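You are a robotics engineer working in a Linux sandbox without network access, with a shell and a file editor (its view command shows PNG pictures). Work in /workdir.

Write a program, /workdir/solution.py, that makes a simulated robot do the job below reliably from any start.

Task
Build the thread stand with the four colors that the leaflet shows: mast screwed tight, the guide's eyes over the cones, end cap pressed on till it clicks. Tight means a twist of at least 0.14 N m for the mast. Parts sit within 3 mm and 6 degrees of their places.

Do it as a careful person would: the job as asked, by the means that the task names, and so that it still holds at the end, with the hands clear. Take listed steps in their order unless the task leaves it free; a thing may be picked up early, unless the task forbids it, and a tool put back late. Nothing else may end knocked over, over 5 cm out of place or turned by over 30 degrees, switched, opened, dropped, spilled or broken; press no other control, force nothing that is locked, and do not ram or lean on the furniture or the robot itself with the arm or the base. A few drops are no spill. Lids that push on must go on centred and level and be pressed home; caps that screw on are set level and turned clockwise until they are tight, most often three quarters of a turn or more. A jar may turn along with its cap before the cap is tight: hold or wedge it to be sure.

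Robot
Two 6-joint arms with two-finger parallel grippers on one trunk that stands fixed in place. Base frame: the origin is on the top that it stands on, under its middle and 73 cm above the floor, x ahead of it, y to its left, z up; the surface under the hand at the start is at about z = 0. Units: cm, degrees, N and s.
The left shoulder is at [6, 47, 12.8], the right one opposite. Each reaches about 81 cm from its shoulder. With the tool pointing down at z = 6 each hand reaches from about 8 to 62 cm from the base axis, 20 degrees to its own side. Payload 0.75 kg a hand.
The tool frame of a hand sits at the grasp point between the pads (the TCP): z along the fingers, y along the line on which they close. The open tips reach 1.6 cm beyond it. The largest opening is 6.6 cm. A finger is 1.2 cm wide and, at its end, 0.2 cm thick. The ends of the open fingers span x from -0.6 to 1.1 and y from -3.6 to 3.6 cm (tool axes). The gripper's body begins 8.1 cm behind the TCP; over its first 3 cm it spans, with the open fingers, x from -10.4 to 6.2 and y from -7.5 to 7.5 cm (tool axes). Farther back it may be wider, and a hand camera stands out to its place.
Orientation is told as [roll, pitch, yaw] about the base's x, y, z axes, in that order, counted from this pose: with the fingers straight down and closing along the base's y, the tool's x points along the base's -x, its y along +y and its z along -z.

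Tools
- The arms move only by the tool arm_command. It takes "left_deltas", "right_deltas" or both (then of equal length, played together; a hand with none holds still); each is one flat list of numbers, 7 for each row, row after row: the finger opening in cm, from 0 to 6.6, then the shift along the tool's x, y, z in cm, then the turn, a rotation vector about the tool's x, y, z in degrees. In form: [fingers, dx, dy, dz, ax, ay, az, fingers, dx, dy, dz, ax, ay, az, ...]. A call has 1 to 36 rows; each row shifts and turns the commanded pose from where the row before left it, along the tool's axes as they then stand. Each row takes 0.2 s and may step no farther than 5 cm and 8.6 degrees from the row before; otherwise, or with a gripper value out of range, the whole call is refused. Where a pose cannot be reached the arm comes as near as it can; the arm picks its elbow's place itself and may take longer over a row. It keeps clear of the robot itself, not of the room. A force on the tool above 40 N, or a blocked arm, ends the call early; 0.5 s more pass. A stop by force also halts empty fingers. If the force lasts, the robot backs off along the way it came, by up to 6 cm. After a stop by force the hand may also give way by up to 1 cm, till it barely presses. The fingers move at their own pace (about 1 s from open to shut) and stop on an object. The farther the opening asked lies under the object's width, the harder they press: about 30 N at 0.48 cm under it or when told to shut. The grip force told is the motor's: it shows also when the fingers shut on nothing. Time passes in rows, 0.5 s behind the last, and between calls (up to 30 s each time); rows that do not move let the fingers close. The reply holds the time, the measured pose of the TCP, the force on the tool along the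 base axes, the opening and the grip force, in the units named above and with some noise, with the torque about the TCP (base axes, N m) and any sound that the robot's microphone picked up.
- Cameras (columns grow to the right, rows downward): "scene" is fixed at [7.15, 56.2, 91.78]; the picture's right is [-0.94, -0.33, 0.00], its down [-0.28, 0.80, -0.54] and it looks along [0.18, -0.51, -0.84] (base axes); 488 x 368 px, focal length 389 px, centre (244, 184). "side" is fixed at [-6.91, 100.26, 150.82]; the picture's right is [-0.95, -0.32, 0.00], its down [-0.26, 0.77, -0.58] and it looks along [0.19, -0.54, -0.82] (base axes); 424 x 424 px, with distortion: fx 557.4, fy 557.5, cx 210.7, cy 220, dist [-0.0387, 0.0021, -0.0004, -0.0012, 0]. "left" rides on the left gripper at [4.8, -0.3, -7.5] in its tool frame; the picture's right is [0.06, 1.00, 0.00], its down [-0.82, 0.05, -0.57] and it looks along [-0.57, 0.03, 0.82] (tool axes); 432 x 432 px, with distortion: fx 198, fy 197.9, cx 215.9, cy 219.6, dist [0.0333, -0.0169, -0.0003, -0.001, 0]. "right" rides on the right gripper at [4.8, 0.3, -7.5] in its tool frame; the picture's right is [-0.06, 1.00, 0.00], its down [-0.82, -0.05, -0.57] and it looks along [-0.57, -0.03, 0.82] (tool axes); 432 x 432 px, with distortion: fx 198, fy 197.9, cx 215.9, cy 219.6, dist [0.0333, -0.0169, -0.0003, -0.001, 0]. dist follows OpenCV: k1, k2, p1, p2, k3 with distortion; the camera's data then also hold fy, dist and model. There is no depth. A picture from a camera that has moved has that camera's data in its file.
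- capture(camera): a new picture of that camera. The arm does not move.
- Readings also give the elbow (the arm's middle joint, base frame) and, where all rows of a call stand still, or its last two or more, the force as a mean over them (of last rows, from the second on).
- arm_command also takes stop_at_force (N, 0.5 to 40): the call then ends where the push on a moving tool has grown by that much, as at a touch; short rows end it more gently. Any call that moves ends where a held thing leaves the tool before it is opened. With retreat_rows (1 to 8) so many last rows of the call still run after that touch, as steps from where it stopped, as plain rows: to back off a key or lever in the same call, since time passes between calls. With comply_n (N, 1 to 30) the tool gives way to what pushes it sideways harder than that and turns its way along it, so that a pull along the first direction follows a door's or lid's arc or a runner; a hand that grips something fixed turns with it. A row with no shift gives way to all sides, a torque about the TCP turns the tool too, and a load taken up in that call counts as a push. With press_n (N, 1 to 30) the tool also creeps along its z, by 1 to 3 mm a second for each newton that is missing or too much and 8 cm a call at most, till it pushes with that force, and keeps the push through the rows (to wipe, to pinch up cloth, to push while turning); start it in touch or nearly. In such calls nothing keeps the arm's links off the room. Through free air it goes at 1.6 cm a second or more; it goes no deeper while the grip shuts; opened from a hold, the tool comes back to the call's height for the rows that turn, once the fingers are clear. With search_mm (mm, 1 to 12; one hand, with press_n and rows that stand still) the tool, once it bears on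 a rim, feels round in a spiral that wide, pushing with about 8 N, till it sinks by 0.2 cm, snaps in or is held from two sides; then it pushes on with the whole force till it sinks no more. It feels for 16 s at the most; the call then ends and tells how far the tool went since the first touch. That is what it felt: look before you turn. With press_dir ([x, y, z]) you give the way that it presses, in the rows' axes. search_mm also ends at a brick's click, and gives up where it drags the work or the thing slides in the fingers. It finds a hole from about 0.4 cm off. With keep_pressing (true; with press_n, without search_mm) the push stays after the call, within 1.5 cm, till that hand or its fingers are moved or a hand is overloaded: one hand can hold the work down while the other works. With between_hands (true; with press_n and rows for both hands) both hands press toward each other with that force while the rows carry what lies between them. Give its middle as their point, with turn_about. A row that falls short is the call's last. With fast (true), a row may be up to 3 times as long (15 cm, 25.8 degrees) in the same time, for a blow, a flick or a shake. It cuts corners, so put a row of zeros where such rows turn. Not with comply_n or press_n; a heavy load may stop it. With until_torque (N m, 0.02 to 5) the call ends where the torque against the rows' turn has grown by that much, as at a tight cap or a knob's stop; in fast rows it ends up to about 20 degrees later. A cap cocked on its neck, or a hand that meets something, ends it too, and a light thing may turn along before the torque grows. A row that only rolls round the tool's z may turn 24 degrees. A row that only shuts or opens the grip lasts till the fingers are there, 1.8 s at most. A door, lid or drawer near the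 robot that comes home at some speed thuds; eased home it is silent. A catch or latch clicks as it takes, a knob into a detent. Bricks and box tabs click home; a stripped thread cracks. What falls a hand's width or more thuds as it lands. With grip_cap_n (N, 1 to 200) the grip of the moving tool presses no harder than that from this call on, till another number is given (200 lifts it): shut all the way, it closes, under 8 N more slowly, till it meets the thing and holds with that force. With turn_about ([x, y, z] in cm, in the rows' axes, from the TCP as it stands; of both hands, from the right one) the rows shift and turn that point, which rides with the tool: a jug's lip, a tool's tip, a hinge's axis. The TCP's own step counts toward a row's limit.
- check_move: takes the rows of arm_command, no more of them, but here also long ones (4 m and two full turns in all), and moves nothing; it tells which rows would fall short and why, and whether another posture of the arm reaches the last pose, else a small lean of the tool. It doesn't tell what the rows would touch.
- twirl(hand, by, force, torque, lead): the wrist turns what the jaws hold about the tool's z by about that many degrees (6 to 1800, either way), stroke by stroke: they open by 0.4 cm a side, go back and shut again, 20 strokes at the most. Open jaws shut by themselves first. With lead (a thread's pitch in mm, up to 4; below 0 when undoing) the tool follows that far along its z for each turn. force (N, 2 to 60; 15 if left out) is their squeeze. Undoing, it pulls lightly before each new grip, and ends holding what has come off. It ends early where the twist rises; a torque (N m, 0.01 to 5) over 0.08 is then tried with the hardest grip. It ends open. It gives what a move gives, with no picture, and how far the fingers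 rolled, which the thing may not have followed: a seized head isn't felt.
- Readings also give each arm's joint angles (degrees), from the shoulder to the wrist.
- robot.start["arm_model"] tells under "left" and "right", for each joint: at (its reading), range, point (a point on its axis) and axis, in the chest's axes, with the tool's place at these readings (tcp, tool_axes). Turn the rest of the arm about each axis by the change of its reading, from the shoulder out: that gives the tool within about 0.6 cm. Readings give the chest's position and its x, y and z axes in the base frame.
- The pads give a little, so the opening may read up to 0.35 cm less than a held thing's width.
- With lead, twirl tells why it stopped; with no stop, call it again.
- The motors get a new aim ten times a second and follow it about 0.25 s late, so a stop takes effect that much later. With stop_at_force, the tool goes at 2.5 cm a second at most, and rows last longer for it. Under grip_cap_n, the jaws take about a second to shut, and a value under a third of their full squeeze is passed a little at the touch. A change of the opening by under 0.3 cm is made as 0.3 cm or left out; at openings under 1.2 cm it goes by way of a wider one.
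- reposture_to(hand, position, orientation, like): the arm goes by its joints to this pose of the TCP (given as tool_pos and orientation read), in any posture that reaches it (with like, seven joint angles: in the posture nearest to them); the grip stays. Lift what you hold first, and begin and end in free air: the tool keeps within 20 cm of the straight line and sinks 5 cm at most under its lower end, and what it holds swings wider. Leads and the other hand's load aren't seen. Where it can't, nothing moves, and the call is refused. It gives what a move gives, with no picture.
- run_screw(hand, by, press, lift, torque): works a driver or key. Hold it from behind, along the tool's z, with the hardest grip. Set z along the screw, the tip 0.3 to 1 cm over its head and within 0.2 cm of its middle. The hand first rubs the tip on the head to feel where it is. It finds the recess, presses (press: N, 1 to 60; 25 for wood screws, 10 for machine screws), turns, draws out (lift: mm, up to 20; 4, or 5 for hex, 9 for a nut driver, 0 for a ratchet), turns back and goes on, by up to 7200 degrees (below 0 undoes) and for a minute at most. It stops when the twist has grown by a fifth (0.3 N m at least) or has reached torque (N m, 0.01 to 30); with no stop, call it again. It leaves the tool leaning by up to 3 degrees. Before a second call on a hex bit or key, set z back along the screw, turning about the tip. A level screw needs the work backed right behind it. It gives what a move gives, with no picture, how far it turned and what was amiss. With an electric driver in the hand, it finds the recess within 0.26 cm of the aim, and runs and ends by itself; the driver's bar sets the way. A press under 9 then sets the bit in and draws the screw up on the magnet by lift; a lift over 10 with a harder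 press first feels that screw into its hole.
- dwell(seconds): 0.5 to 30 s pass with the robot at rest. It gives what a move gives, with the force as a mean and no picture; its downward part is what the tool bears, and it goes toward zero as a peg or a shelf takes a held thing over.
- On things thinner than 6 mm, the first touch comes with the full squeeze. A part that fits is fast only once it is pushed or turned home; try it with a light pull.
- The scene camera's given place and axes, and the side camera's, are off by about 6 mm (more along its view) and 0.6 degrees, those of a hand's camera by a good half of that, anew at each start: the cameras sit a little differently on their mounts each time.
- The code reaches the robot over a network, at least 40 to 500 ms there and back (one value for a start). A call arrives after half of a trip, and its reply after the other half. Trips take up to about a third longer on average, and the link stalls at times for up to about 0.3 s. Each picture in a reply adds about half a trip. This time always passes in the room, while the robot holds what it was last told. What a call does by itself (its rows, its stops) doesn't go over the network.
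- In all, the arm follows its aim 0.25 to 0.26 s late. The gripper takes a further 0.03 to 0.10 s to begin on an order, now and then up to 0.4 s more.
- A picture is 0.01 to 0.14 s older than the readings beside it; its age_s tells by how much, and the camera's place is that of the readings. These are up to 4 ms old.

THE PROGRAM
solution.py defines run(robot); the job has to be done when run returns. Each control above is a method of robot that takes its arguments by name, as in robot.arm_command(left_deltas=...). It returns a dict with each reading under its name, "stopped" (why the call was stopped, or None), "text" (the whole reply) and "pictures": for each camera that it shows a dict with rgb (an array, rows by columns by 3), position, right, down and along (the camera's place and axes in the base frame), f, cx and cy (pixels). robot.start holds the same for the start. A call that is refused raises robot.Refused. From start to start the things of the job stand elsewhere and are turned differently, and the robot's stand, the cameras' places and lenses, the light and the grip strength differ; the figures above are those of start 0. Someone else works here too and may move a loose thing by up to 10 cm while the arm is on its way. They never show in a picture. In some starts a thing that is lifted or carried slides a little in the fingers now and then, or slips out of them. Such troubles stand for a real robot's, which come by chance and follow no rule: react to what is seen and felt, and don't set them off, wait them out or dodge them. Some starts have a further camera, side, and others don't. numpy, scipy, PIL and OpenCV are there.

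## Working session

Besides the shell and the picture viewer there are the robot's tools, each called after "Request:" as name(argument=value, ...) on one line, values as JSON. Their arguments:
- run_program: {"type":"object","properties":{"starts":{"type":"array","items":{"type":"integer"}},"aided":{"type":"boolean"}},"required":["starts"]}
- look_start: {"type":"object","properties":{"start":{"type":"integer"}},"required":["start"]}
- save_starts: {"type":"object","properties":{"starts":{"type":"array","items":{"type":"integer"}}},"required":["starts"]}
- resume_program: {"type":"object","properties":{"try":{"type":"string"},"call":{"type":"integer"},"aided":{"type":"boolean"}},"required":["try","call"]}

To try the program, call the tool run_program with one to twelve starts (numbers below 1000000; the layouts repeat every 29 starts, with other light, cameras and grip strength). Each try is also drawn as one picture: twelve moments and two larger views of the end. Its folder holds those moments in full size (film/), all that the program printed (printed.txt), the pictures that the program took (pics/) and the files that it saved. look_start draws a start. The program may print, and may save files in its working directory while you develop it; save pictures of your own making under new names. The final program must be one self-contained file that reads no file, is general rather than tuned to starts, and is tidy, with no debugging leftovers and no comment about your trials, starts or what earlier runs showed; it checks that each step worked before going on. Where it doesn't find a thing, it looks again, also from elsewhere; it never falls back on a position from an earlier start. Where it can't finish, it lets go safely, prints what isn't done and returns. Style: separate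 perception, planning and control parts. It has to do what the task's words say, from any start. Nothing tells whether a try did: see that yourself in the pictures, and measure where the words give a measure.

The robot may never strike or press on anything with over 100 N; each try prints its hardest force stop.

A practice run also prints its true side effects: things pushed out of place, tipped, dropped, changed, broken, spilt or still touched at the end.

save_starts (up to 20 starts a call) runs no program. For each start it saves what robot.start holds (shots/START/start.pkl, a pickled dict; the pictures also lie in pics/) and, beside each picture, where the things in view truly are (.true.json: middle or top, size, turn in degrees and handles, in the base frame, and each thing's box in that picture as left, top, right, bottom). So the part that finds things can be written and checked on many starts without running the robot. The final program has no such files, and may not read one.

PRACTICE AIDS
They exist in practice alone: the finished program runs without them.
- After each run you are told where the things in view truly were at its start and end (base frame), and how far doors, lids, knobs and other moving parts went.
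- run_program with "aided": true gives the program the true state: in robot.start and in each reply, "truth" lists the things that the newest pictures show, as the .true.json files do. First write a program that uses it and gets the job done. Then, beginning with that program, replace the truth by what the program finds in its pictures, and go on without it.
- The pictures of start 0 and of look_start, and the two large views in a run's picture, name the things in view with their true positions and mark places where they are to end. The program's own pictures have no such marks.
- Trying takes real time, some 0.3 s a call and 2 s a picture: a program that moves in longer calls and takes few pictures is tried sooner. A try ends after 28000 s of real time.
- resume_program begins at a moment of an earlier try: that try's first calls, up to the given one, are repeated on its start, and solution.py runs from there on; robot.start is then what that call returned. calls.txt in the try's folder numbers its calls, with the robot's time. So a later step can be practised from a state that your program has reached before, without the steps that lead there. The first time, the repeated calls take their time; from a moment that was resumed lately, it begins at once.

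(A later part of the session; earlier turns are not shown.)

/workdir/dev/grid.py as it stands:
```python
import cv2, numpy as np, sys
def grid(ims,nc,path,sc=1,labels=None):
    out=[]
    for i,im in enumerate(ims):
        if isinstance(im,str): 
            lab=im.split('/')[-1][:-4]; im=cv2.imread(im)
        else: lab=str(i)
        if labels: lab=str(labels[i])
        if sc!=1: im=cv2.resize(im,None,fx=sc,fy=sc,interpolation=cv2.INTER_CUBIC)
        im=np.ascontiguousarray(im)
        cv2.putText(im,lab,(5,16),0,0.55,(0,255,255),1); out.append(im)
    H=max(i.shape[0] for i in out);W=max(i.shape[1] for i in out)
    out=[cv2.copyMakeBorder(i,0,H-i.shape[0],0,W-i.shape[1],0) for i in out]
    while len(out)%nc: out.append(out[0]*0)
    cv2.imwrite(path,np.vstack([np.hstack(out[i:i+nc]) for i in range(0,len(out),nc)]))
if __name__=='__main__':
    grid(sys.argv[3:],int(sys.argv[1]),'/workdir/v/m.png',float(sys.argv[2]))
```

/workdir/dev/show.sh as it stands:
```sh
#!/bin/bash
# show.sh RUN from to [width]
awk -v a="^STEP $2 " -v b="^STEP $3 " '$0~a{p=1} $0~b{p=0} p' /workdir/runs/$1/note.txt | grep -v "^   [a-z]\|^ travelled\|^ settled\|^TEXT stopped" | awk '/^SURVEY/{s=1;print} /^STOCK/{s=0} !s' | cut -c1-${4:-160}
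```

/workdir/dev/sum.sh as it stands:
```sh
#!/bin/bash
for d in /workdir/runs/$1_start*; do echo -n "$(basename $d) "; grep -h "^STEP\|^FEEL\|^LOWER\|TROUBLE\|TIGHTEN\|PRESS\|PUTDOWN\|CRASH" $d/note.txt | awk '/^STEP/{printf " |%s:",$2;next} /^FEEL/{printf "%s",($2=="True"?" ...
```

```bash
cd /workdir && dev/sum.sh 034; dev/show.sh 034_start11 8 9 170 | grep -v "^  #" | head -90
```

```text
034_start10  |0:!+ |1:+ |2:+ |3:+ |4:+ |5:+ |6:-+ |7:+ |8:+TT |9:>+ |10:+PT CALLS 412 MB 273 cpu 90.28
      1 TROUBLE a cone holder is no longer where it was ['pick', 'look', 'check']
034_start11  |0:+ |1:+ |2:+ |3:+ |4:+ |5:+ |6:+ |7:>+ |8:!-!---!-+L---!-----!--!!> CALLS 512 MB 267 cpu 92.38
      1 TROUBLE stopped in row 6 (left hand): the held thing left the tool; the commanded pose is now the measured one
      1 TROUBLE stopped in row 4 (left hand): the force on the tool passed its limit at 40 N (the readings are from af
      1 TROUBLE stopped in row 1 (left hand): the force on the tool passed its limit at 74 N (the readings are from af
      2 TROUBLE stopped in row 1 (left hand): the force on the tool passed its limit at 40 N (the readings are from af
      1 TROUBLE stopped in row 3 (left hand): the force on the tool passed its limit at 40 N (the readings are from af
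      1 TROUBLE gave up on the mast ['<module>', 'run', 'run', 'persist']
034_start15  |0:+ |1:+ |2:+ |3:+ |4:>+ |5:+ |6:+ |7:+ |8:+TT |9:+! |10:!!!!!!!> CALLS 562 MB 266 cpu 97.46
      1 TROUBLE the thread guide is not where it was put ['do', 'fit', 'insert', 'release']
      6 TROUBLE the thread guide is not where it was ['do', 'fit', 'insert', 'aim']
      1 TROUBLE gave up on the end cap ['<module>', 'run', 'run', 'persist']
034_start17  |0:-+ |1:+ |2:+ |3:+ |4:+ |5:+ |6:+ |7:+ |8:--+TT |9:>+ |10:+PT CALLS 414 MB 266 cpu 79.04
034_start19  |0:+ |1:+ |2:+ |3:+ |4:+ |5:+ |6:+ |7:>+ |8:---------+TT |9:+ |10:+PF+!+!+!+PF+!+PF+!+!!> CALLS 789 MB 267 cpu 92.19
      1 TROUBLE stopped in row 3 (left hand): the force on the tool passed its limit at 40 N (the readings are from af
      1 TROUBLE stopped in row 2 (left hand): the force on the tool passed its limit at 40 N (the readings are from af
      4 TROUBLE stopped in row 3 (left hand): the force on the tool passed its limit at 40 N (the readings are from af
      1 TROUBLE gave up on the end cap ['<module>', 'run', 'run', 'persist']
034_start23  |0:+ |1:+ |2:+ |3:+ |4:-+ |5:+ |6:>+ |7:+ |8:!--!!TT |9:+L>+L>!>-+!!!!!! CALLS 631 MB 267 cpu 133.09
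      1 TROUBLE stopped in row 5 (left hand): the held thing left the tool; the commanded pose is now the measured one
      1 TROUBLE stopped in row 1 (left hand): the force on the tool passed its limit at 40 N (the readings are from af
      1 TROUBLE stopped in row 5 (left hand): the held thing left the tool; the commanded pose is now the measured one
      1 TROUBLE stopped in row 8 (left hand): the force on the tool passed its limit at 40 N (the readings are from af
      1 TROUBLE the thread guide is not where it was put ['do', 'fit', 'insert', 'release']
      4 TROUBLE there is no thread guide that can be brought to its seat ['persist', 'do', 'fit', 'grasp']
      1 TROUBLE gave up on the thread guide ['<module>', 'run', 'run', 'persist']
034_start26  |0:+ |1:+ |2:+ |3:+ |4:+ |5:!-+ |6:+ |7:>+ |8:-+TT |9:+ |10:+PT CALLS 431 MB 267 cpu 88.14
      1 TROUBLE the white cone is not where it was ['persist', 'do', 'fit', 'pick']
034_start27  |0:+ |1:+ |2:+ |3:+ |4:-+ |5:+ |6:+ |7:+ |8:-+TT |9:>+ |10:+PT CALLS 417 MB 266 cpu 71.83
034_start5  |0:+ |1:+ |2:+ |3:+ |4:+ |5:+ |6:>+ |7:>+ |8:---------+!!!!!!! CALLS 535 MB 266 cpu 126.82
      1 TROUBLE the mast is not where it was put ['do', 'fit', 'insert', 'release']
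      5 TROUBLE there is no mast that can be brought to its seat ['persist', 'do', 'fit', 'grasp']
      1 TROUBLE gave up on the mast ['<module>', 'run', 'run', 'persist']
034_start6  |0:+ |1:!+ |2:+ |3:+ |4:+ |5:+ |6:>+ |7:+ |8:+TT |9:+ |10:+PT CALLS 413 MB 268 cpu 90.72
      1 TROUBLE a cone holder is no longer where it was ['pick', 'look', 'check']
STEP 8 mast MB 267
PICK mast left lean 0 p[27.28 41.59  2.54] t0.1/-100 y179.7 q [ 15. -26. 117.  -0.  90.   4.]
 refit mast v63 1 p[27.21 41.62  2.62] t0.2/-122 y179.7 moved [-0.07  0.03  0.08] 0.97/152 
TROUBLE stopped in row 6 (left hand): the held thing left the tool; the commanded pose is now the measured one ['outer', 'pick', 'slide', 'follow', 'send']
SURVEY 0
STOCK 14 board [34.68  1.86 -0.09] 
INSERT left q [ 70.  26.  51.  -0. 104.   3.]
 load v72 slid [ 0.85 -0.52  0.11] turned [-1.07 -1.85 -0.04] 0.86/37   g0.72
 refit base v72 1 p[26.21  1.42  0.88] t0.3/-172 y71.9 moved [-0.   -0.03 -0.  ] 0.98/90 
FEEL False off [ 0.05 -0.25] h [2.18 2.13 2.13 2.11 2.11 2.1 ] side [0.85 0.02 0.01 0.16 0.26 0.11] Fz 15.7
 load v73 slid [ 0.05 -0.05 -0.04] turned [-1.04 -0.27 -0.01] 0.81/17 WIDE  g0.72
 refit base v73 1 p[26.2   1.42  0.88] t0.3/-172 y71.9 moved [-0.01 -0.    0.  ] 0.98/98 
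TROUBLE stopped in row 4 (left hand): the force on the tool passed its limit at 40 N (the readings are from after the stop); the commanded pose is now the measured one ['
SURVEY 1
STOCK 14 board [34.69  1.86 -0.08] 
INSERT left q [ 67.  27.  51.   4. 104.  45.]
 load v82 slid [-0.33  0.1   0.04] turned [1.23 2.46 0.03] 0.85/34   g0.72
 refit base v82 1 p[26.22  1.43  0.88] t0.3/-172 y71.9 moved [-0.01 -0.03 -0.01] 0.98/95 
FEEL False off [0.01 0.04] h [2.16 2.16 2.18 2.14 2.14 2.14] side [0.55 0.37 0.23 0.08 0.04 0.09] Fz 30.1
 load v83 slid [0.11 0.39 0.16] turned [ 1.88  1.18 -0.09] 0.98/50   g0.72
 refit base v83 1 p[26.25  1.42  0.87] t0.3/-173 y71.9 moved [ 0.02 -0.01 -0.01] 0.98/100 
AIMED [ 0.   -0.04  0.  ]
FEEL False off [-0.16 -0.19] h [2.02 1.99 1.98 1.96 1.97 1.98] side [0.52 0.37 0.41 0.34 0.25 0.22] Fz 13.5
 load v84 slid [-0.02  0.04  0.04] turned [0.04 1.21 0.  ] 0.96/52   g0.72
 refit base v84 1 p[26.26  1.41  0.86] t0.3/-173 y71.9 moved [ 0.02 -0.01 -0.  ] 0.99/102 
AIMED [ 0.   -0.04  0.  ]
FEEL False off [ 0.  -0.2] h [1.97 1.99 1.98 1.98 1.99 1.99] side [0.37 0.26 0.22 0.22 0.2  0.06] Fz 21.3
 load v85 slid [-0.01 -0.04  0.11] turned [ 0.63  1.21 -0.04] 0.96/54   g0.74
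 refit base v85 1 p[26.26  1.42  0.86] t0.3/-173 y71.9 moved [-0.    0.01 -0.01] 0.97/101 
INSERT left q [ 71.  24.  53.  -2. 100.   2.]
 load v86 slid [-0.1  -0.33  0.06] turned [-0.6   0.41  0.02] 0.96/49   g0.74
 refit base v86 1 p[26.22  1.42  0.86] t0.3/-173 y71.9 moved [-0.04 -0.01  0.  ] 0.98/115 
TROUBLE stopped in row 1 (left hand): the force on the tool passed its limit at 74 N (the readings are from after the stop); the commanded pose is now the measured one ['
SURVEY 2
STOCK 14 board [34.7   1.86 -0.08] 
INSERT left q [70. 23. 55. -1. 99.  1.]
 load v95 slid [-0.04  0.03  0.04] turned [-0.54 -0.1   0.02] 0.76/38   g0.72
 refit base v95 1 p[25.98  1.48  0.87] t0.3/-174 y71.2 moved [-0.01 -0.06 -0.  ] 0.98/117 
FEEL False off [ 0.2  -0.07] h [0.76 0.6  0.56 0.43 0.43 0.43 0.43 0.43 0.41] side [0.13 0.18 0.26 0.12 0.02 0.1  0.15 0.21 0.11] Fz 10.0
 load v96 slid [-0.15  0.01  0.06] turned [ 0.61  1.57 -0.01] 0.78/38   g0.72
 refit base v96 1 p[25.99  1.48  0.87] t0.3/-175 y71.2 moved [ 0.01  0.   -0.  ] 0.98/119 
FEEL True off [-0.04 -0.05] h [ 1.05  0.75  0.65  0.03  0.03  0.01 -0.02 -0.08 -0.32 -0.54] side [0.11 0.09 0.16 0.39 0.13 0.23 0.19 0.05 0.07 0.1 ] Fz 3.2
 load v97 slid [0.08 0.   0.09] turned [-1.71 -6.03  0.14] 0.98/48 WIDE  g0.72
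LOWER False [-2.18 -0.15  0.29] F [ 0.3 -1.2  3.2]
 load v98 slid [-0.14  0.18  0.02] turned [ 0.51  0.37 -0.03] 0.92/48   g0.72
 refit base v98 1 p[25.98  1.48  0.87] t0.3/-175 y71.2 moved [-0.01 -0.   -0.  ] 0.98/124 
AIMED [0.   0.04 0.  ]
FEEL False off [-0.19 -0.04] h [1.67 1.67 1.66 1.66 1.6  1.58] side [0.17 0.18 0.11 0.21 0.19 0.2 ] Fz 20.6
 load v99 slid [ 0.05 -0.15  0.07] turned [-0.77 -1.24  0.  ] 0.98/45   g0.72
 refit base v99 1 p[25.99  1.49  0.87] t0.3/-175 y71.2 moved [0.01 0.01 0.  ] 0.97/111 
AIMED [0.04 0.04 0.  ]
FEEL False off [ 0.15 -0.25] h [1.52 1.52 1.5  1.5  1.52 1.52] side [0.18 0.17 0.06 0.05 0.29 0.16] Fz 29.6
 load v100 slid [-0.02  0.    0.08] turned [-0.34 -1.62  0.02] 0.95/42   g0.72
 refit base v100 1 p[25.97  1.49  0.87] t0.3/-176 y71.2 moved [-0.01  0.   -0.  ] 0.97/106 
AIMED [0.   0.04 0.  ]
INSERT left q [ 68.  26.  50.   4. 105.  58.]
 load v101 slid [-0.05  0.1   0.  ] turned [-0.74 -0.33 -0.08] 0.82/36   g0.68
 refit base v101 1 p[26.03  1.5   0.87] t0.3/-176 y71.1 moved [ 0.05  0.01 -0.  ] 0.97/91 
FEEL False off [-0.01 -0.04] h [1.42 1.42 1.42 1.41 1.42 1.42] side [0.39 0.31 0.13 0.14 0.05 0.05] Fz 19.9
 load v102 slid [0.09 0.05 0.03] turned [1.02 0.46 0.04] 0.82/14 WIDE  g0.70
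 refit base v102 1 p[26.01  1.51  0.86] t0.3/-176 y71.2 moved [-0.02  0.01 -0.01] 0.99/98 
AIMED [0.   0.04 0.  ]
TROUBLE stopped in row 1 (left hand): the force on the tool passed its limit at 40 N (the readings are from after the stop); the commanded pose is now the measured one ['
SURVEY 3
STOCK 14 board [34.7   1.86 -0.08] 
INSERT left q [ 68.  25.  51.   4. 104.  72.]
 load v111 slid [-0.   -0.21  0.03] turned [0.33 1.57 0.03] 0.91/42   g0.72
 refit base v111 1 p[26.02  1.53  0.87] t0.3/-177 y71.1 moved [ 0.02 -0.   -0.  ] 0.99/96 
FEEL False off [-0.03 -0.11] h [1.35 1.35 1.35 1.34 1.35 1.35] side [0.56 0.2  0.12 0.17 0.12 0.11] Fz 17.7
 load v112 slid [ 0.27 -0.09 -0.03] turned [ 0.44 -1.14  0.04] 0.89/41   g0.72
 refit base v112 1 p[26.03  1.53  0.86] t0.3/-177 y71.1 moved [ 0.01  0.01 -0.01] 0.99/100 
AIMED [0.   0.04 0.  ]
FEEL False off [ 0.02 -0.13] h [1.38 1.37 1.41 1.41 1.41 1.41] side [0.27 0.18 0.07 0.13 0.13 0.13] Fz 27.2
 load v113 slid [-0.21 -0.16 -0.01] turned [-0.08  0.1  -0.01] 0.85/40   g0.72
 refit base v113 1 p[26.04  1.53  0.86] t0.3/-177 y71.1 moved [ 0.01  0.   -0.01] 0.98/98 
AIMED [0.   0.04 0.  ]
FEEL False off [-0.   -0.22] h [1.38 1.38 1.37 1.4  1.4  1.4 ] side [0.24 0.11 0.11 0.11 0.22 0.22] Fz 14.1
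 load v114 slid [ 0.01 -0.01  0.  ] turned [-0.93 -0.39 -0.03] 0.82/41   g0.70
 refit base v114 1 p[26.04  1.5   0.85] t0.3/-177 y71.1 moved [-0.   -0.03 -0.01] 0.99/98 
AIMED [0.   0.04 0.  ]
FEEL False off [ 0.03 -0.01] h [1.38 1.39 1.39 1.4  1.39 1.39] side [0.29 0.18 0.16 0.14 0.03 0.04] Fz 20.2
 load v115 slid [-0.03  0.08 -0.02] turned [-0.56 -0.28 -0.02] 0.85/41   g0.72
 refit base v115 1 p[26.03  1.52  0.85] t0.3/-177 y71.1 moved [-0.01  0.01 -0.  ] 0.98/97 
AIMED [-0.04  0.08  0.  ]
FEEL False off [ 0.08 -0.05] h [1.4  1.4  1.4  1.4  1.4  1.44] side [0.04 0.14 0.14 0.09 0.09 0.24] Fz 36.0
 load v116 slid [-0.06  0.11 -0.02] turned [-0.27 -0.57  0.02] 0.87/39   g0.70
 refit base v116 1 p[26.04  1.52  0.85] t0.3/-177 y71.1 moved [ 0.01  0.   -0.  ] 0.98/96 
AIMED [-0.08  0.08  0.  ]
TROUBLE stopped in row 1 (left hand): the force on the tool passed its limit at 40 N (the readings are from after the stop); the commanded pose is now the measured one ['
SURVEY 4
```

```bash
cd /workdir && dev/show.sh 034_start11 8 9 200 | head -24; cat dev/t61.py; cat dev/S.py; cd dev && python3 t61.py 034_start11:64,72,83,97
```

```text
STEP 8 mast MB 267
PICK mast left lean 0 p[27.28 41.59  2.54] t0.1/-100 y179.7 q [ 15. -26. 117.  -0.  90.   4.]
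  #235 394.6s  l n15 [26.73, 42.07, 28.5] [1.7, -0.1, -10.4] F[4.6, -0.1, 4.0] T[-0.03, 0.09, -0.02] g4.64/0 
 refit mast v63 1 p[27.21 41.62  2.62] t0.2/-122 y179.7 moved [-0.07  0.03  0.08] 0.97/152 
  #237 396.8s  l n5 [27.01, 42.13, 22.38] [2.1, 1.8, -11.6] F[0.3, 0.1, 3.8] T[-0.01, 0.11, 0.02] g4.64/0 
  #238 397.7s  l n1 [26.97, 42.08, 22.14] [2.0, 2.3, -11.6] F[0.5, -0.5, 3.2] T[0.07, 0.0, 0.03] g4.64/0 
  #239 399.4s  l n2 [26.9, 41.93, 22.06] [1.9, 2.4, -11.6] F[1.9, -0.3, 4.5] T[-0.11, 0.15, 0.0] g2.48/23 
  #240 401.7s  l n6 [26.81, 42.05, 25.75] [1.7, 2.9, -11.6] F[-0.2, -0.1, -0.8] T[0.01, 0.07, -0.02] g0.72/23 stopped in row 6 (left hand): the held thing left the tool; the commanded pose is now the 
TROUBLE stopped in row 6 (left hand): the held thing left the tool; the commanded pose is now the measured one ['outer', 'pick', 'slide', 'follow', 'send']
  #241 402.6s {'grip_cap_n': 200} l n1 [26.81, 42.05, 25.75] [1.7, 2.9, -11.6] F[-0.1, -0.7, 0.7] T[0.02, 0.09, 0.01] g0.72/23 r n1 [24.41, -36.34, 33.23] [1.0, -0.7, 20.1] F[-0.3, 0.3, -0.1] T[-0.01,
SURVEY 0
STOCK 14 board [34.68  1.86 -0.09] 
  #260 439.1s  r n10 [24.62, -36.13, 33.53] [0.3, -0.2, 20.6] F[5.2, 2.0, 4.7] T[0.17, -0.12, 0.04] g6.59/0 
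INSERT left q [ 70.  26.  51.  -0. 104.   3.]
  #261 442.8s  l n13 [22.26, 2.99, 27.64] [1.8, 2.7, -67.1] F[-4.8, 12.9, -6.7] T[-0.05, 0.03, 0.02] g0.72/24 
 load v72 slid [ 0.85 -0.52  0.11] turned [-1.07 -1.85 -0.04] 0.86/37   g0.72
 refit base v72 1 p[26.21  1.42  0.88] t0.3/-172 y71.9 moved [-0.   -0.03 -0.  ] 0.98/90 
  #263 445.2s  l n5 [23.12, 2.45, 26.74] [0.5, 1.4, -67.6] F[-3.1, 7.3, 9.8] T[-0.22, -0.07, 0.04] g0.77/23 
  #264 446.2s  l n1 [23.04, 2.84, 26.7] [0.9, 2.7, -67.5] F[-2.5, 7.6, 9.4] T[-0.39, 0.06, -0.04] g0.74/23 
  #265 447.2s  l n1 [23.02, 2.83, 26.7] [0.9, 2.7, -67.5] F[-3.9, 7.8, 13.8] T[-0.02, 0.19, -0.08] g0.72/23 
  #266 448.1s  l n1 [23.02, 2.73, 26.68] [0.9, 2.5, -67.5] F[-0.8, -1.0, 21.1] T[0.16, 0.29, -0.03] g0.72/23 
  #267 449.1s  l n1 [23.03, 2.7, 26.68] [0.9, 2.3, -67.5] F[-1.5, 2.9, 18.5] T[-0.37, 0.03, 0.02] g0.72/23 
  #268 450.0s  l n1 [22.95, 2.84, 26.67] [0.9, 2.8, -67.5] F[-5.4, 10.1, 15.7] T[-0.38, 0.06, -0.04] g0.72/23 
FEEL False off [ 0.05 -0.25] h [2.18 2.13 2.13 2.11 2.11 2.1 ] side [0.85 0.02 0.01 0.16 0.26 0.11] Fz 15.7
from S import *
def marked(v,parts,sc=1.15,gain=1.3):
    im=bgr(v,sc,gain); carried=v.carried
    for p in parts+carried:
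        if p.shape in (LEAFLET,PEG_BLOCK) or np.linalg.norm(p.middle-v.pose.p)>30: continue
        others=[q for q in parts if q is not p]; v.carried=[] if p in carried else carried
        if p.shape in CONES.values() and p.seat or p.shape is HOLDER and p.seat: continue
        for P,nr,ins,ex in outlines(v,p.shape,p.pose,blockers(v,others,None if p.shape is BASE else p.pose(p.shape.pieces[0].mean(0))),[]):
            uv=v.project(P); off,q=find_edges(v,uv,nr,ins,2); ok=(abs(off)<1)&(q>.3)
            for m,col in ((ok,(0,255,0)),(~ok&(q>.3),(0,0,255)),(q<=.3,(255,0,255))):
                for u in uv[m]: cv2.circle(im,tuple(np.round((u+.5)*sc-.5).astype(int)),1,col,-1)
    v.carried=carried
    return im
if __name__=='__main__':
  ims=[]
  for a in sys.argv[1:]:
    run,idx=a.split(':'); L,V=load(run)
    for i in map(int,idx.split(',')):
        v=V[i]; im=marked(v,v.parts); cv2.putText(im,str(i),(5,20),0,.7,(0,255,255),2); ims.append(im)
  while len(ims)%3: ims.append(ims[0]*0)
  cv2.imwrite('/workdir/v/m.png',np.vstack([np.hstack(ims[i:i+3]) for i in range(0,len(ims),3)]))
import sys,glob,pickle,time; sys.path.insert(0,'/workdir/dev')
for _f in sorted(glob.glob('/workdir/src/*.py')): exec(compile(open(_f).read(),_f,'exec'))
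from grid import grid
np.set_printoptions(suppress=True,linewidth=200,precision=2)
def rpose(st,h): return Pose(st[h+'_tool_pos'],Rotation.from_euler('xyz',st[h+'_orientation'],degrees=True).as_matrix()@TOOL_DOWN)
def probe_views(run):
    L=pickle.load(open(run+'/log.pkl','rb')); st=L[0]['r']; ch={h:Chain(st,h) for h in('left','right')}; V=[]
    for e in L:
        if e['kind']=='cap' and e['c'] in ch:
            h=e['c']; v=View(e['r']['pictures'][h],h,np.array(e['state'][h+'_joint angles'])[Chain.JOINTS],rpose(e['state'],h),e['state'][h+'_opening']); v.balance(np.ones(3)); V.append(v)
    return ch,V

def shot_views(s):
    st=pickle.load(open(f'/workdir/shots/{s}/start.pkl','rb')); ch={h:Chain(st,h) for h in('left','right')}; V=[]
    for h in ch:
        v=View(st['pictures'][h],h,np.array(st[h+'_joint angles'])[Chain.JOINTS],rpose(st,h),st[h+'_opening']); v.balance(np.ones(3)); V.append(v)
    return ch,V
def bgr(v,sc=1,gain=1):
    im=np.clip(v.colour*gain,0,255).astype(np.uint8)[:,:,::-1].copy()
    return im if sc==1 else cv2.resize(im,None,fx=sc,fy=sc,interpolation=cv2.INTER_CUBIC)
def dots(im,uv,col,sc=1):
    for u in np.reshape(uv,(-1,2)):
        x,y=np.round((u+.5)*sc-.5).astype(int)
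        if 0<=x<im.shape[1] and 0<=y<im.shape[0]: im[y:y+1+(sc>1.5),x:x+1+(sc>1.5)]=col
def overlay(v,parts,sc=2,gain=1.3,metal=True):
    im=bgr(v,sc,gain)
    for p in parts:
        P,n=contour(v,[p.pose(x) for x in p.shape.pieces],finger_hulls(v),(),3); dots(im,v.project(P),(255,0,255),sc)
        if metal and p.shape.plain:
            P,n=contour(v,[p.pose(x) for x in p.shape.plain],finger_hulls(v),(),4); dots(im,v.project(P),(255,255,0),sc)
    return im
def zoom(v,parts,at,half=60,n=380,gain=1.3):
    c=v.project(np.array(at,float)); sc=n/2/half
    M=np.array([[sc,0,n/2-c[0]*sc],[0,sc,n/2-c[1]*sc]]); im=cv2.warpAffine(bgr(v,1,gain),M,(n,n),flags=cv2.INTER_CUBIC)
    for p in parts:
        for pcs,h,col in ((p.shape.pieces,p.shape.holes,(255,0,255)),(p.shape.plain,[],(255,255,0))):
            if pcs: P,_=contour(v,[p.pose(x) for x in pcs],finger_hulls(v)); dots(im,(v.project(P)-c)*sc+n/2,col,1)
    return im
SHAPES={s.name:s for s in INVENTORY}
def unstate(l):
    out=[]
    for n,p,s in l: out.append(Part(SHAPES[n],Pose(*p))); out[-1].seat=s and Pose(*s)
    return out
def pp(p): return 'p%s t%.1f/%.0f y%.1f' % (np.round(p.p, 2), p.tilt, heading(p.axis), p.yaw)
def load(run):
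    f=glob.glob(f'/workdir/runs/{run}/log.pkl')[0]; L=pickle.load(open(f,'rb')); V=[]
    for d in L['views']:
        d=dict(d); px=d.pop('rgb',None); v=View.__new__(View); v.__dict__.update(d); v.cache={}; v.carried=unstate(d.get('carried',[])); v.parts=unstate(d.get('parts',[]))
        v.pixels=px if px is not None else cv2.imread(f[:-7]+'v%d.png'%d['index'])
        for k in ('read','pose','tool','read_tool'): setattr(v,k,Pose(*d[k]))
        V.append(v)
    return L,V
def recal(run):
    L,V=load(run); ch={h:Chain(L['start'],h) for h in('left','right')}; C=Calibration(ch); q=C.solve(V); return L,V,C,q
```

View /workdir/v/m.png

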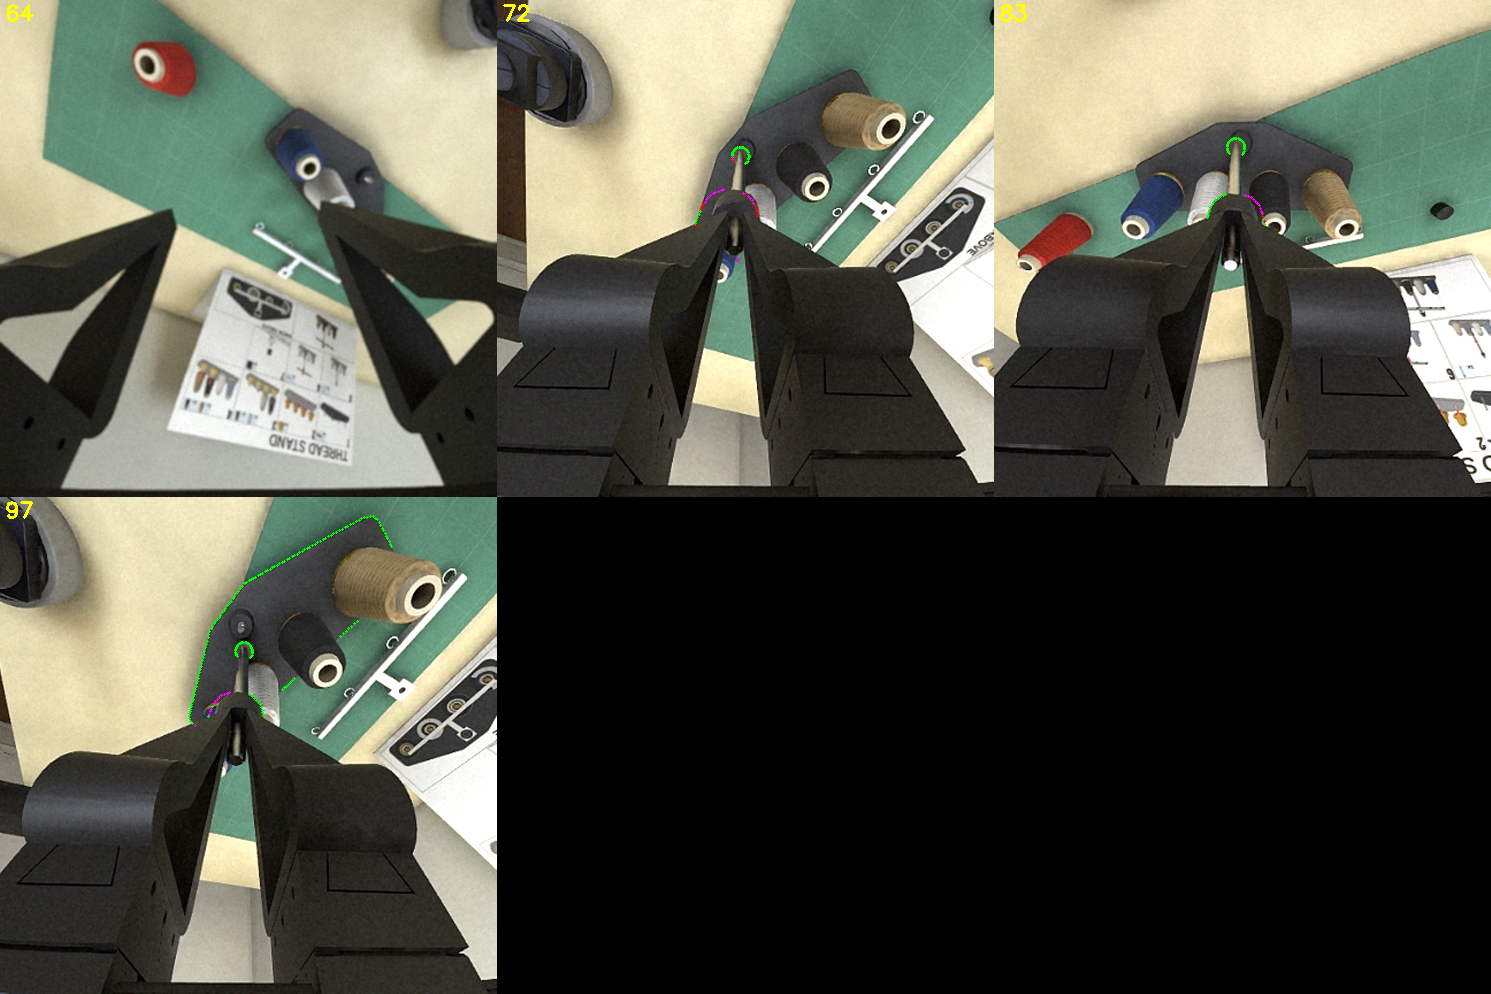

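```bash
cd /workdir && for f in runs/0[23][0-9]_start*/note.txt; do awk -v f=$(basename $(dirname $f)) '/^STEP/{s=$2} /^PICK/{p=$2" "$3" "$4" "$5" "$6} /^  #/{prev=cur; cur=$0} /^TROUBLE.*(held thing|slipped)/{n=split(cur,a," g"); split(prev,b," g"); print f, "step", s, p, "| before g" substr(b[2],1,8), "after g" substr(a[2],1,8), $(NF-3),$(NF-2),$(NF-1)}' $f; done; echo; for f in runs/03[0-4]_start*/note.txt; do awk -v f=$(basename $(dirname $f)) '/^STEP/{s=$2} s==8&&/g2\.[3-6][0-9]\/[1-9][0-9]/&&!d{d=1; n=split($0,a," g"); printf "%s:%s ", f, substr(a[2],6,2)}' $f; done
```

```text
023_start0 step 3 cone holder left lean 10 | before g6.61/0  after g6.61/0 s 'survey', 'sweep', 'follow',
033_start14 step 4 blue cone right lean 0 | before g4.32/33  after g0.00/22  'outer', 'travel', 'follow',
033_start7 step 8 mast left lean 15 p[27.69 | before g2.16/20  after g0.00/16  'screw', 'outer', 'tighten',
033_start7 step 8 mast left lean 15 p[27.69 | before g2.14/20  after g0.00/16  'screw', 'outer', 'tighten',
033_start7 step 8 mast left lean 15 p[27.69 | before g1.62/20  after g0.00/15  'screw', 'outer', 'tighten',
034_start11 step 8 mast left lean 0 p[27.28 | before g2.48/23  after g0.72/23  'pick', 'slide', 'follow',
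034_start23 step 8 mast left lean 0 p[26.91 | before g2.49/30  after g0.69/30  'pick', 'slide', 'follow',
034_start23 step 8 mast left lean 0 p[26.91 | before g0.72/30  after g0.00/19  'outer', 'travel', 'follow',

030_start0:30 030_start14:33 030_start16:27 030_start2:24 030_start20:29 030_start21:26 030_start4:22 030_start7:20 033_start1:33 033_start13:33 033_start14:33 033_start21:27 033_start24:32 033_start25:24 033_start7:20 033_start8:23 034_start10:33 034_start11:23 034_start15:33 034_start17:31 034_start19:23 034_start23:30 034_start26:33 034_start27:33 034_start5:33 034_start6:30 
```

```bash
cd /workdir && dev/show.sh 034_start23 8 9 175 | grep -v "^ refit base" | head -70
```

```text
STEP 8 mast MB 267
PICK mast left lean 0 p[26.91 51.24  2.53] t0.1/-117 y-89.7 q [-11. -28. 118.  -0.  90.   7.]
  #240 362.8s  l n17 [27.82, 51.4, 28.15] [2.2, -2.3, 16.5] F[0.0, -0.1, 3.1] T[0.06, 0.17, -0.01] g4.59/0 
 refit mast v63 1 p[26.82 51.19  2.57] t0.1/-67 y-89.7 moved [-0.09 -0.05  0.04] 0.90/144 
  #242 364.8s  l n5 [27.54, 51.39, 22.98] [1.4, -3.2, 16.5] F[4.2, 0.9, 1.5] T[0.05, 0.17, 0.03] g4.59/0 
  #243 365.6s  l n1 [27.75, 51.61, 21.94] [1.6, -1.9, 16.4] F[0.2, -0.6, 2.6] T[-0.02, 0.16, 0.02] g4.59/0 
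  #244 366.4s  l n1 [27.52, 51.51, 22.48] [1.5, -2.5, 16.5] F[1.1, 0.8, -2.7] T[-0.01, -0.14, 0.0] g4.59/0 
  #245 367.2s  l n1 [27.81, 51.56, 21.99] [1.6, -1.8, 16.4] F[1.1, -0.7, 2.1] T[-0.03, 0.12, -0.03] g4.59/0 
  #246 368.1s  l n1 [27.53, 51.61, 22.45] [1.9, -2.6, 16.4] F[1.3, 0.9, -3.3] T[0.06, -0.14, -0.02] g4.59/0 
  #247 369.5s  l n2 [27.49, 51.59, 22.56] [1.8, -2.8, 16.4] F[1.8, 0.0, 0.6] T[0.01, -0.05, 0.03] g2.49/30 
  #248 371.6s  l n6 [27.65, 51.6, 25.73] [1.4, -2.0, 16.8] F[0.8, 0.0, 0.7] T[-0.04, 0.18, 0.01] g0.69/30 stopped in row 5 (left hand): the held thing left the tool; the comma
TROUBLE stopped in row 5 (left hand): the held thing left the tool; the commanded pose is now the measured one ['outer', 'pick', 'slide', 'follow', 'send']
  #249 372.4s {'grip_cap_n': 200} l n1 [27.65, 51.6, 25.72] [1.4, -2.0, 16.8] F[0.7, 0.7, 0.8] T[-0.08, 0.15, 0.02] g0.69/30 r n1 [24.61, -35.95, 33.47] [3.2, -0.8, 21.9] F[0.
SURVEY 0
STOCK 14 board [34.31 11.48 -0.09] 
  #268 406.4s  r n10 [24.84, -35.78, 33.43] [2.7, -0.7, 21.9] F[4.6, 2.3, 3.0] T[0.1, -0.08, 0.02] g6.57/0 
INSERT left q [70. -1. 88. -1. 92. -3.]
  #269 410.1s  l n12 [19.07, 12.86, 27.99] [2.9, -2.4, -73.8] F[-2.5, 5.1, -4.5] T[0.12, 0.16, -0.01] g0.69/30 
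 load v72 slid [0.31 0.11 0.14] turned [-0.54 -0.79 -0.02] 0.86/42   g0.69
  #271 412.1s  l n4 [19.01, 12.66, 27.47] [2.0, -4.7, -73.8] F[-0.1, -0.7, 18.1] T[0.23, 0.0, 0.05] g0.69/30 
  #272 412.9s  l n1 [18.95, 12.88, 27.38] [2.1, -3.9, -73.9] F[0.3, 0.0, 18.7] T[-0.18, 0.08, -0.03] g0.69/30 
  #273 413.7s  l n1 [18.93, 12.98, 27.17] [2.1, -3.5, -73.9] F[0.8, -0.3, 19.4] T[-0.04, -0.08, 0.02] g0.72/30 
  #274 414.6s  l n1 [18.97, 12.85, 26.9] [2.1, -3.1, -73.9] F[-0.3, -1.1, 19.8] T[0.2, 0.06, 0.01] g0.72/30 
  #275 415.4s  l n1 [18.95, 12.83, 26.65] [2.1, -3.1, -73.8] F[1.1, -1.8, 20.6] T[0.2, 0.05, 0.01] g0.72/30 
  #276 416.2s  l n1 [18.81, 12.61, 26.22] [1.7, -2.4, -74.0] F[-0.5, -1.7, 16.1] T[0.12, 0.18, 0.0] g0.69/30 
  #277 417.1s  l n1 [18.8, 12.55, 26.11] [1.8, -2.4, -73.9] F[-0.2, -2.7, 21.1] T[0.16, 0.51, -0.06] g0.72/30 
  #278 417.9s  l n1 [18.86, 12.46, 26.1] [1.9, -2.6, -73.9] F[-1.4, -1.0, 24.3] T[0.25, 0.47, 0.0] g0.72/30 
  #279 418.8s  l n1 [18.91, 12.45, 26.1] [2.4, -2.6, -73.9] F[-2.1, 1.4, 22.9] T[-0.12, 0.54, -0.02] g0.72/30 
  #280 419.6s  l n1 [18.93, 12.45, 26.11] [2.5, -2.7, -73.9] F[-0.3, -4.4, 33.4] T[0.44, 0.8, -0.01] g0.72/30 
  #281 420.4s  l n1 [18.9, 12.45, 26.11] [2.6, -2.7, -74.0] F[-1.4, -4.1, 33.8] T[-0.15, 0.5, -0.01] g0.72/30 
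  #282 421.3s  l n1 [18.9, 12.52, 26.08] [2.6, -2.5, -74.0] F[-1.1, -1.2, 30.5] T[-0.33, 0.45, -0.01] g0.72/29 
FEEL False off [ 0.09 -0.2 ] h [2.31 2.22 2.01 1.74 1.49 1.08 0.96 0.95 0.95 0.95 0.95 0.93] side [0.75 0.25 0.02 0.02 0.01 0.34 0.33 0.3  0.18 0.22 0.22 0.09] Fz 30.5
  #283 422.5s  l n3 [19.01, 12.56, 26.03] [2.6, -1.4, -73.9] F[-2.5, 2.3, 16.1] T[-0.24, 0.25, 0.02] g0.69/30 
 load v73 slid [0.17 0.04 0.05] turned [ 2.12 -0.51  0.02] 0.73/36 WIDE  g0.69
  #285 426.1s  l n4 [18.83, 12.67, 25.78] [4.1, -1.3, -74.0] F[-1.4, 0.2, 17.2] T[-0.15, 0.34, -0.08] g0.72/30 
  #286 426.9s  l n1 [18.84, 12.65, 25.77] [4.1, -1.4, -73.9] F[-2.9, 4.4, 20.4] T[0.24, 0.32, 0.0] g0.72/30 
  #287 427.7s  l n1 [18.84, 12.64, 25.77] [4.1, -1.4, -73.9] F[-2.8, 6.7, 23.9] T[0.28, 0.37, -0.06] g0.72/30 
  #288 428.7s  l n1 [19.17, 12.6, 25.83] [4.2, -1.9, -73.5] F[-3.8, 10.1, 26.6] T[0.27, 0.3, 0.02] g0.72/30 
  #289 429.5s  l n1 [19.17, 12.57, 25.82] [3.9, -2.0, -73.4] F[-3.3, 10.1, 34.8] T[0.18, 0.4, 0.0] g0.72/30 
  #290 430.3s  l n1 [19.09, 12.54, 25.81] [3.7, -2.1, -73.5] F[-3.1, 9.8, 36.2] T[0.33, 0.57, -0.01] g0.72/30 
FEEL False off [0.25 0.  ] h [0.59 0.58 0.58 0.62 0.61 0.61] side [0.37 0.31 0.3  0.36 0.25 0.14] Fz 36.2
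  #291 431.6s  l n3 [19.26, 12.5, 25.81] [3.5, -0.5, -73.2] F[-3.8, 13.5, 12.9] T[-0.13, 0.18, 0.03] g0.72/30 
 load v74 slid [ 0.03 -0.01  0.07] turned [-0.2  -0.88 -0.04] 0.85/41   g0.72
  #293 433.6s  l n4 [19.16, 12.5, 25.8] [4.1, -0.8, -73.3] F[-1.7, 10.3, 14.5] T[-0.01, 0.32, -0.07] g0.72/30 
  #294 434.4s  l n1 [19.16, 12.49, 25.8] [4.1, -0.9, -73.3] F[-0.9, 8.1, 22.9] T[0.35, 0.27, -0.05] g0.72/30 
  #295 435.2s  l n1 [19.19, 12.49, 25.8] [3.7, -1.1, -73.1] F[-1.0, 10.2, 25.5] T[0.41, 0.25, 0.03] g0.72/30 
  #296 436.1s  l n1 [19.2, 12.48, 25.8] [3.7, -1.2, -73.1] F[-1.0, 11.9, 28.0] T[0.41, 0.31, -0.03] g0.72/30 
  #297 437.0s  l n1 [19.22, 12.5, 25.81] [3.5, -1.3, -73.0] F[0.0, 1.2, 2.2] T[-0.16, 0.18, 0.01] g0.72/30 stopped in row 1 (left hand): the force on the tool passed its limit
TROUBLE stopped in row 1 (left hand): the force on the tool passed its limit at 40 N (the readings are from after the stop); the commanded pose is now the measured one ['feel'
  #298 437.8s {'grip_cap_n': 200} l n1 [19.24, 12.51, 25.82] [3.5, -1.3, -73.0] F[0.0, 0.0, 0.1] T[-0.03, 0.2, 0.02] g0.72/30 r n1 [24.62, -35.87, 33.42] [2.6, -0.7, 21.8] F[0
  #299 439.3s  l n4 [19.28, 12.53, 27.07] [3.6, -0.2, -72.9] F[-2.1, 9.7, -23.3] T[-0.29, 0.1, -0.03] g0.72/30 
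SURVEY 1
SURVEY 2
STOCK 15 board [34.33 11.5  -0.07] 
SEATED mast p[ 0.01  0.01 -0.12] t3.9/96 y0.2
SCREW
  #331 487.7s  r n10 [24.8, -35.86, 33.47] [2.3, -0.8, 22.1] F[4.8, 2.4, 4.0] T[0.1, -0.09, 0.02] g6.57/0 
  #332 492.9s  l n19 [12.51, 16.16, 29.54] [6.9, -2.2, -89.9] F[0.6, -7.0, 4.2] T[0.15, -0.03, 0.02] g4.56/0 
 refit mast v91 1 p[14.66 17.4   3.59] t4.8/-172 y70.4 moved [-0.18 -0.19  0.03] 0.38/51 0.86/126 
  #334 496.4s  l n6 [13.49, 16.42, 23.19] [1.7, -2.5, -80.7] F[0.6, -3.5, 2.8] T[0.18, -0.04, -0.03] g4.56/0 
  #335 501.6s  l n23 [13.33, 16.15, 22.24] [-1.6, 0.6, 79.6] F[-0.2, 2.9, -1.5] T[-0.14, 0.0, 0.02] g4.56/0 
  #336 502.4s  l n1 [13.43, 16.39, 23.54] [-2.6, 2.2, 79.5] F[0.6, -1.1, -3.4] T[-0.16, 0.02, -0.02] g4.56/0 
  #337 503.3s  l n1 [13.49, 16.25, 22.86] [-2.2, 1.4, 79.5] F[0.6, 0.3, 2.7] T[0.15, 0.05, 0.04] g4.56/0 
  #338 505.5s {'grip_cap_n': 12} l n2 [13.41, 16.25, 22.62] [-2.0, 1.0, 79.5] F[0.4, 2.0, 1.6] T[-0.11, -0.01, -0.01] g2.52/10 
  #339 513.4s {'until_torque': 0.1} l n36 [13.46, 16.27, 22.44] [0.6, 2.0, 174.0] F[-0.6, -0.9, 3.0] T[0.19, -0.07, 0.03] g2.52/12 
  #340 515.4s {'until_torque': 0.1} l n7 [13.47, 16.26, 22.42] [-0.9, 1.9, 129.7] F[-1.2, 0.3, 1.6] T[0.12, -0.12, 0.07] g2.52/12 
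  #341 516.4s  l n2 [13.46, 16.26, 22.42] [-0.9, 1.9, 129.7] F[-1.3, 0.8, -6.2] T[-0.2, -0.07, 0.0] g2.52/12 
  #342 517.9s {'grip_cap_n': 200} l n2 [13.45, 16.32, 22.49] [-1.0, 1.7, 129.7] F[-0.2, 1.9, -2.8] T[-0.15, -0.04, 0.05] g4.62/0 
  #343 525.7s  l n36 [13.41, 16.21, 23.57] [-3.9, 0.1, 35.2] F[-0.8, 0.5, -2.2] T[-0.16, 0.04, -0.03] g4.62/0 
  #344 527.8s  l n7 [13.46, 16.23, 23.6] [-2.7, 2.8, 79.6] F[0.7, -2.1, 0.6] T[0.13, 0.09, 0.02] g4.62/0 
```

```bash
cd /workdir && dev/show.sh 034_start15 9 10 200 | tail -42; dev/show.sh 034_start15 8 9 200 | grep -v "^  #" | tail -8
```

```text
  #323 545.3s  l n1 [42.94, 11.36, 2.63] [-2.0, -2.5, 2.3] F[1.7, -0.8, 3.3] T[0.19, 0.15, 0.02] g3.28/0 
  #324 546.7s  l n2 [42.91, 11.45, 2.55] [-2.1, -2.0, 2.5] F[-2.0, 2.5, 4.9] T[0.11, -0.02, 0.01] g1.09/33 
  #325 548.5s  l n6 [42.74, 11.41, 6.31] [-2.0, -1.5, 2.4] F[1.8, -2.0, -3.8] T[-0.1, -0.19, -0.01] g1.09/33 
 load v70 slid [-0.06  0.1   0.09] turned [ 0.06 -1.54  0.  ] 0.97/242   g1.09
INSERT left q [68.  7. 76. -3. 96. 41.]
  #327 552.9s  l n16 [21.34, 9.45, 31.11] [0.1, -4.9, -25.1] F[-0.4, 0.2, 3.3] T[0.19, 0.09, 0.02] g1.09/33 
 load v71 slid [0.02 0.01 0.06] turned [0.12 0.05 0.07] 0.85/214   g1.09
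  #329 554.6s  l n3 [21.23, 11.16, 31.21] [0.0, -5.0, -25.1] F[2.7, -9.6, 5.3] T[0.23, 0.03, 0.06] g1.09/33 
 load v72 slid [-0.01 -0.01 -0.  ] turned [-0.16 -0.11  0.02] 0.84/210   g1.09
 refit base v72 1 p[23.05 10.98  0.62] t4.5/-179 y-116.8 moved [ 0.01 -0.04  0.  ] 0.96/110 
 refit mast v72 1 p[26.01  9.21  3.68] t4.4/-179 y-116.9 moved [0. 0. 0.] 0.55/28 0.96/24 FAILED
  #331 557.6s  l n5 [24.45, 9.28, 30.83] [0.5, -5.0, -25.2] F[-4.2, 6.9, -6.5] T[-0.13, -0.04, 0.0] g1.09/34 
 load v73 slid [-0.01 -0.   -0.04] turned [0.18 0.11 0.05] 0.85/211   g1.09
 refit base v73 1 p[23.02 10.97  0.64] t4.5/-179 y-116.8 moved [-0.03 -0.01  0.02] 0.95/148 
 refit mast v73 1 p[25.98  9.2   3.7 ] t4.4/-179 y-116.9 moved [0. 0. 0.] 0.48/28 0.77/23 FAILED
  #333 561.4s  l n5 [23.61, 11.47, 31.38] [0.0, -5.0, -25.1] F[3.7, -9.6, 5.1] T[0.18, 0.13, 0.01] g1.09/33 
 load v74 slid [0.   0.08 0.  ] turned [-0.06 -0.12  0.02] 0.89/222   g1.09
 refit base v74 1 p[23.06 11.    0.66] t4.6/-179 y-116.8 moved [0.03 0.03 0.02] 0.98/138 
 refit mast v74 1 p[26.13  9.3   3.81] t7.1/168 y-117.3 moved [0.12 0.07 0.1 ] 0.74/42 0.93/26 
  #335 565.3s  l n7 [20.56, 9.75, 28.36] [-0.9, -5.7, -24.8] F[-1.4, 2.8, -0.5] T[-0.11, -0.09, 0.0] g1.09/33 
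  #336 566.1s  l n1 [20.53, 10.06, 28.25] [-0.1, -5.2, -24.9] F[-0.1, 1.3, -0.6] T[-0.22, -0.05, 0.0] g1.09/33 
  #337 566.9s  l n1 [20.5, 9.95, 28.02] [-0.2, -4.9, -24.9] F[0.5, -2.1, 2.4] T[0.24, 0.03, 0.04] g1.09/33 
  #338 567.7s  l n1 [20.63, 10.0, 27.92] [0.3, -5.1, -24.9] F[0.1, 0.1, 3.0] T[0.19, 0.13, 0.02] g1.09/33 
  #339 568.5s  l n1 [20.58, 9.97, 27.88] [0.1, -4.9, -24.9] F[-0.1, 0.2, 2.4] T[0.1, 0.0, 0.04] g1.09/34 
  #340 569.3s  l n1 [20.45, 9.89, 27.67] [0.1, -4.4, -25.0] F[-0.1, -0.4, 2.4] T[0.1, -0.05, 0.04] g1.09/34 
  #341 570.1s  l n1 [20.56, 9.99, 27.59] [0.5, -4.6, -25.5] F[1.4, -4.8, 9.4] T[0.05, -0.06, -0.11] g1.09/33 
  #342 570.9s  l n1 [20.58, 10.0, 27.57] [0.6, -4.7, -25.6] F[-0.6, 0.6, 6.2] T[0.03, -0.07, -0.07] g1.09/34 
  #343 571.7s  l n1 [20.76, 9.92, 27.41] [0.9, -5.0, -25.2] F[-0.6, 3.0, 5.3] T[-0.35, -0.24, -0.03] g1.09/33 
  #344 572.5s  l n1 [20.61, 9.94, 27.12] [1.1, -4.1, -25.3] F[-1.7, 3.1, 6.2] T[-0.31, -0.38, 0.01] g1.09/32 
FEEL True off [ 0.18 -0.03] h [ 0.66  0.54  0.31  0.21  0.16 -0.05 -0.13 -0.15 -0.31 -0.61] side [0.25 0.09 0.05 0.1  0.03 0.15 0.03 0.02 0.18 0.02] Fz 6.2
 load v75 slid [ 0.22 -0.07 -0.07] turned [-0.35 -5.77 -0.  ] 0.85/222   g1.09
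  #346 574.4s  l n5 [20.54, 10.23, 25.15] [0.0, -4.3, -24.8] F[1.2, -4.5, 2.3] T[0.22, 0.03, 0.04] g1.09/33 
LOWER True [-0.06 -0.36  0.36] F [ 1.2 -4.5  2.3]
  #347 575.4s  l n2 [20.43, 10.31, 24.91] [0.2, -3.9, -24.7] F[-0.8, 0.1, -2.5] T[-0.2, -0.14, -0.03] g1.09/34 
  #348 576.6s  l n2 [20.38, 10.35, 24.92] [0.2, -3.7, -24.7] F[0.4, 0.5, -2.4] T[-0.22, -0.14, 0.01] g2.59/0 
  #349 578.4s  l n6 [20.2, 10.19, 30.86] [0.2, -3.9, -24.6] F[-2.3, 6.7, -6.1] T[-0.21, 0.0, -0.02] g2.59/0 
 refit thread guide v76 1 p[23.72  9.83 23.61] t4.6/-179 y-116.8 moved [0. 0. 0.] 0.05/17 0.08/27 FAILED
TROUBLE the thread guide is not where it was put ['do', 'fit', 'outer', 'insert', 'release']
  #351 579.5s {'grip_cap_n': 200} l n1 [20.21, 10.18, 30.87] [0.2, -3.9, -24.6] F[-2.2, 6.8, -6.0] T[-0.19, -0.03, -0.02] g2.59/0 r n1 [23.91, -36.48, 33.54] [3.6, 0.4, 25.5] F[-0.8, 0.0, 0.8] T[0.0, 
SURVEY 0
STOCK 15 board [34.14 12.32  0.91] 
SEATED thread guide p[-0.14 -0.99  0.03] t0.0/-47 y-0.0
 refit base v66 1 p[23.04 11.    0.61] t4.5/-179 y-116.7 moved [ 0.01  0.08 -0.01] 0.96/92 
SEATED mast p[ 0.06  0.02 -0.06] t0.2/-92 y-46.1
SCREW
 refit base v67 1 p[23.06 10.96  0.62] t4.5/-179 y-116.7 moved [ 0.02 -0.04  0.01] 0.97/113 
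 refit mast v67 1 p[26.07  9.32  4.19] t4.6/-176 y-162.7 moved [-0.06  0.12  0.05] 0.86/142 
TIGHTEN True left [0.29 0.21 0.31] lean 4.34
 refit base v68 1 p[23.04 11.03  0.62] t4.5/-179 y-116.7 moved [-0.02  0.07 -0.  ] 0.98/105 
 refit mast v68 1 p[26.    9.26  3.67] t4.4/-179 y-116.9 moved [-0.15 -0.07  0.  ] 0.87/132 
```

```bash
cd /workdir/dev && python3 t61.py 034_start15:71,72,73,74,75,76
```

```text
(no output)
```

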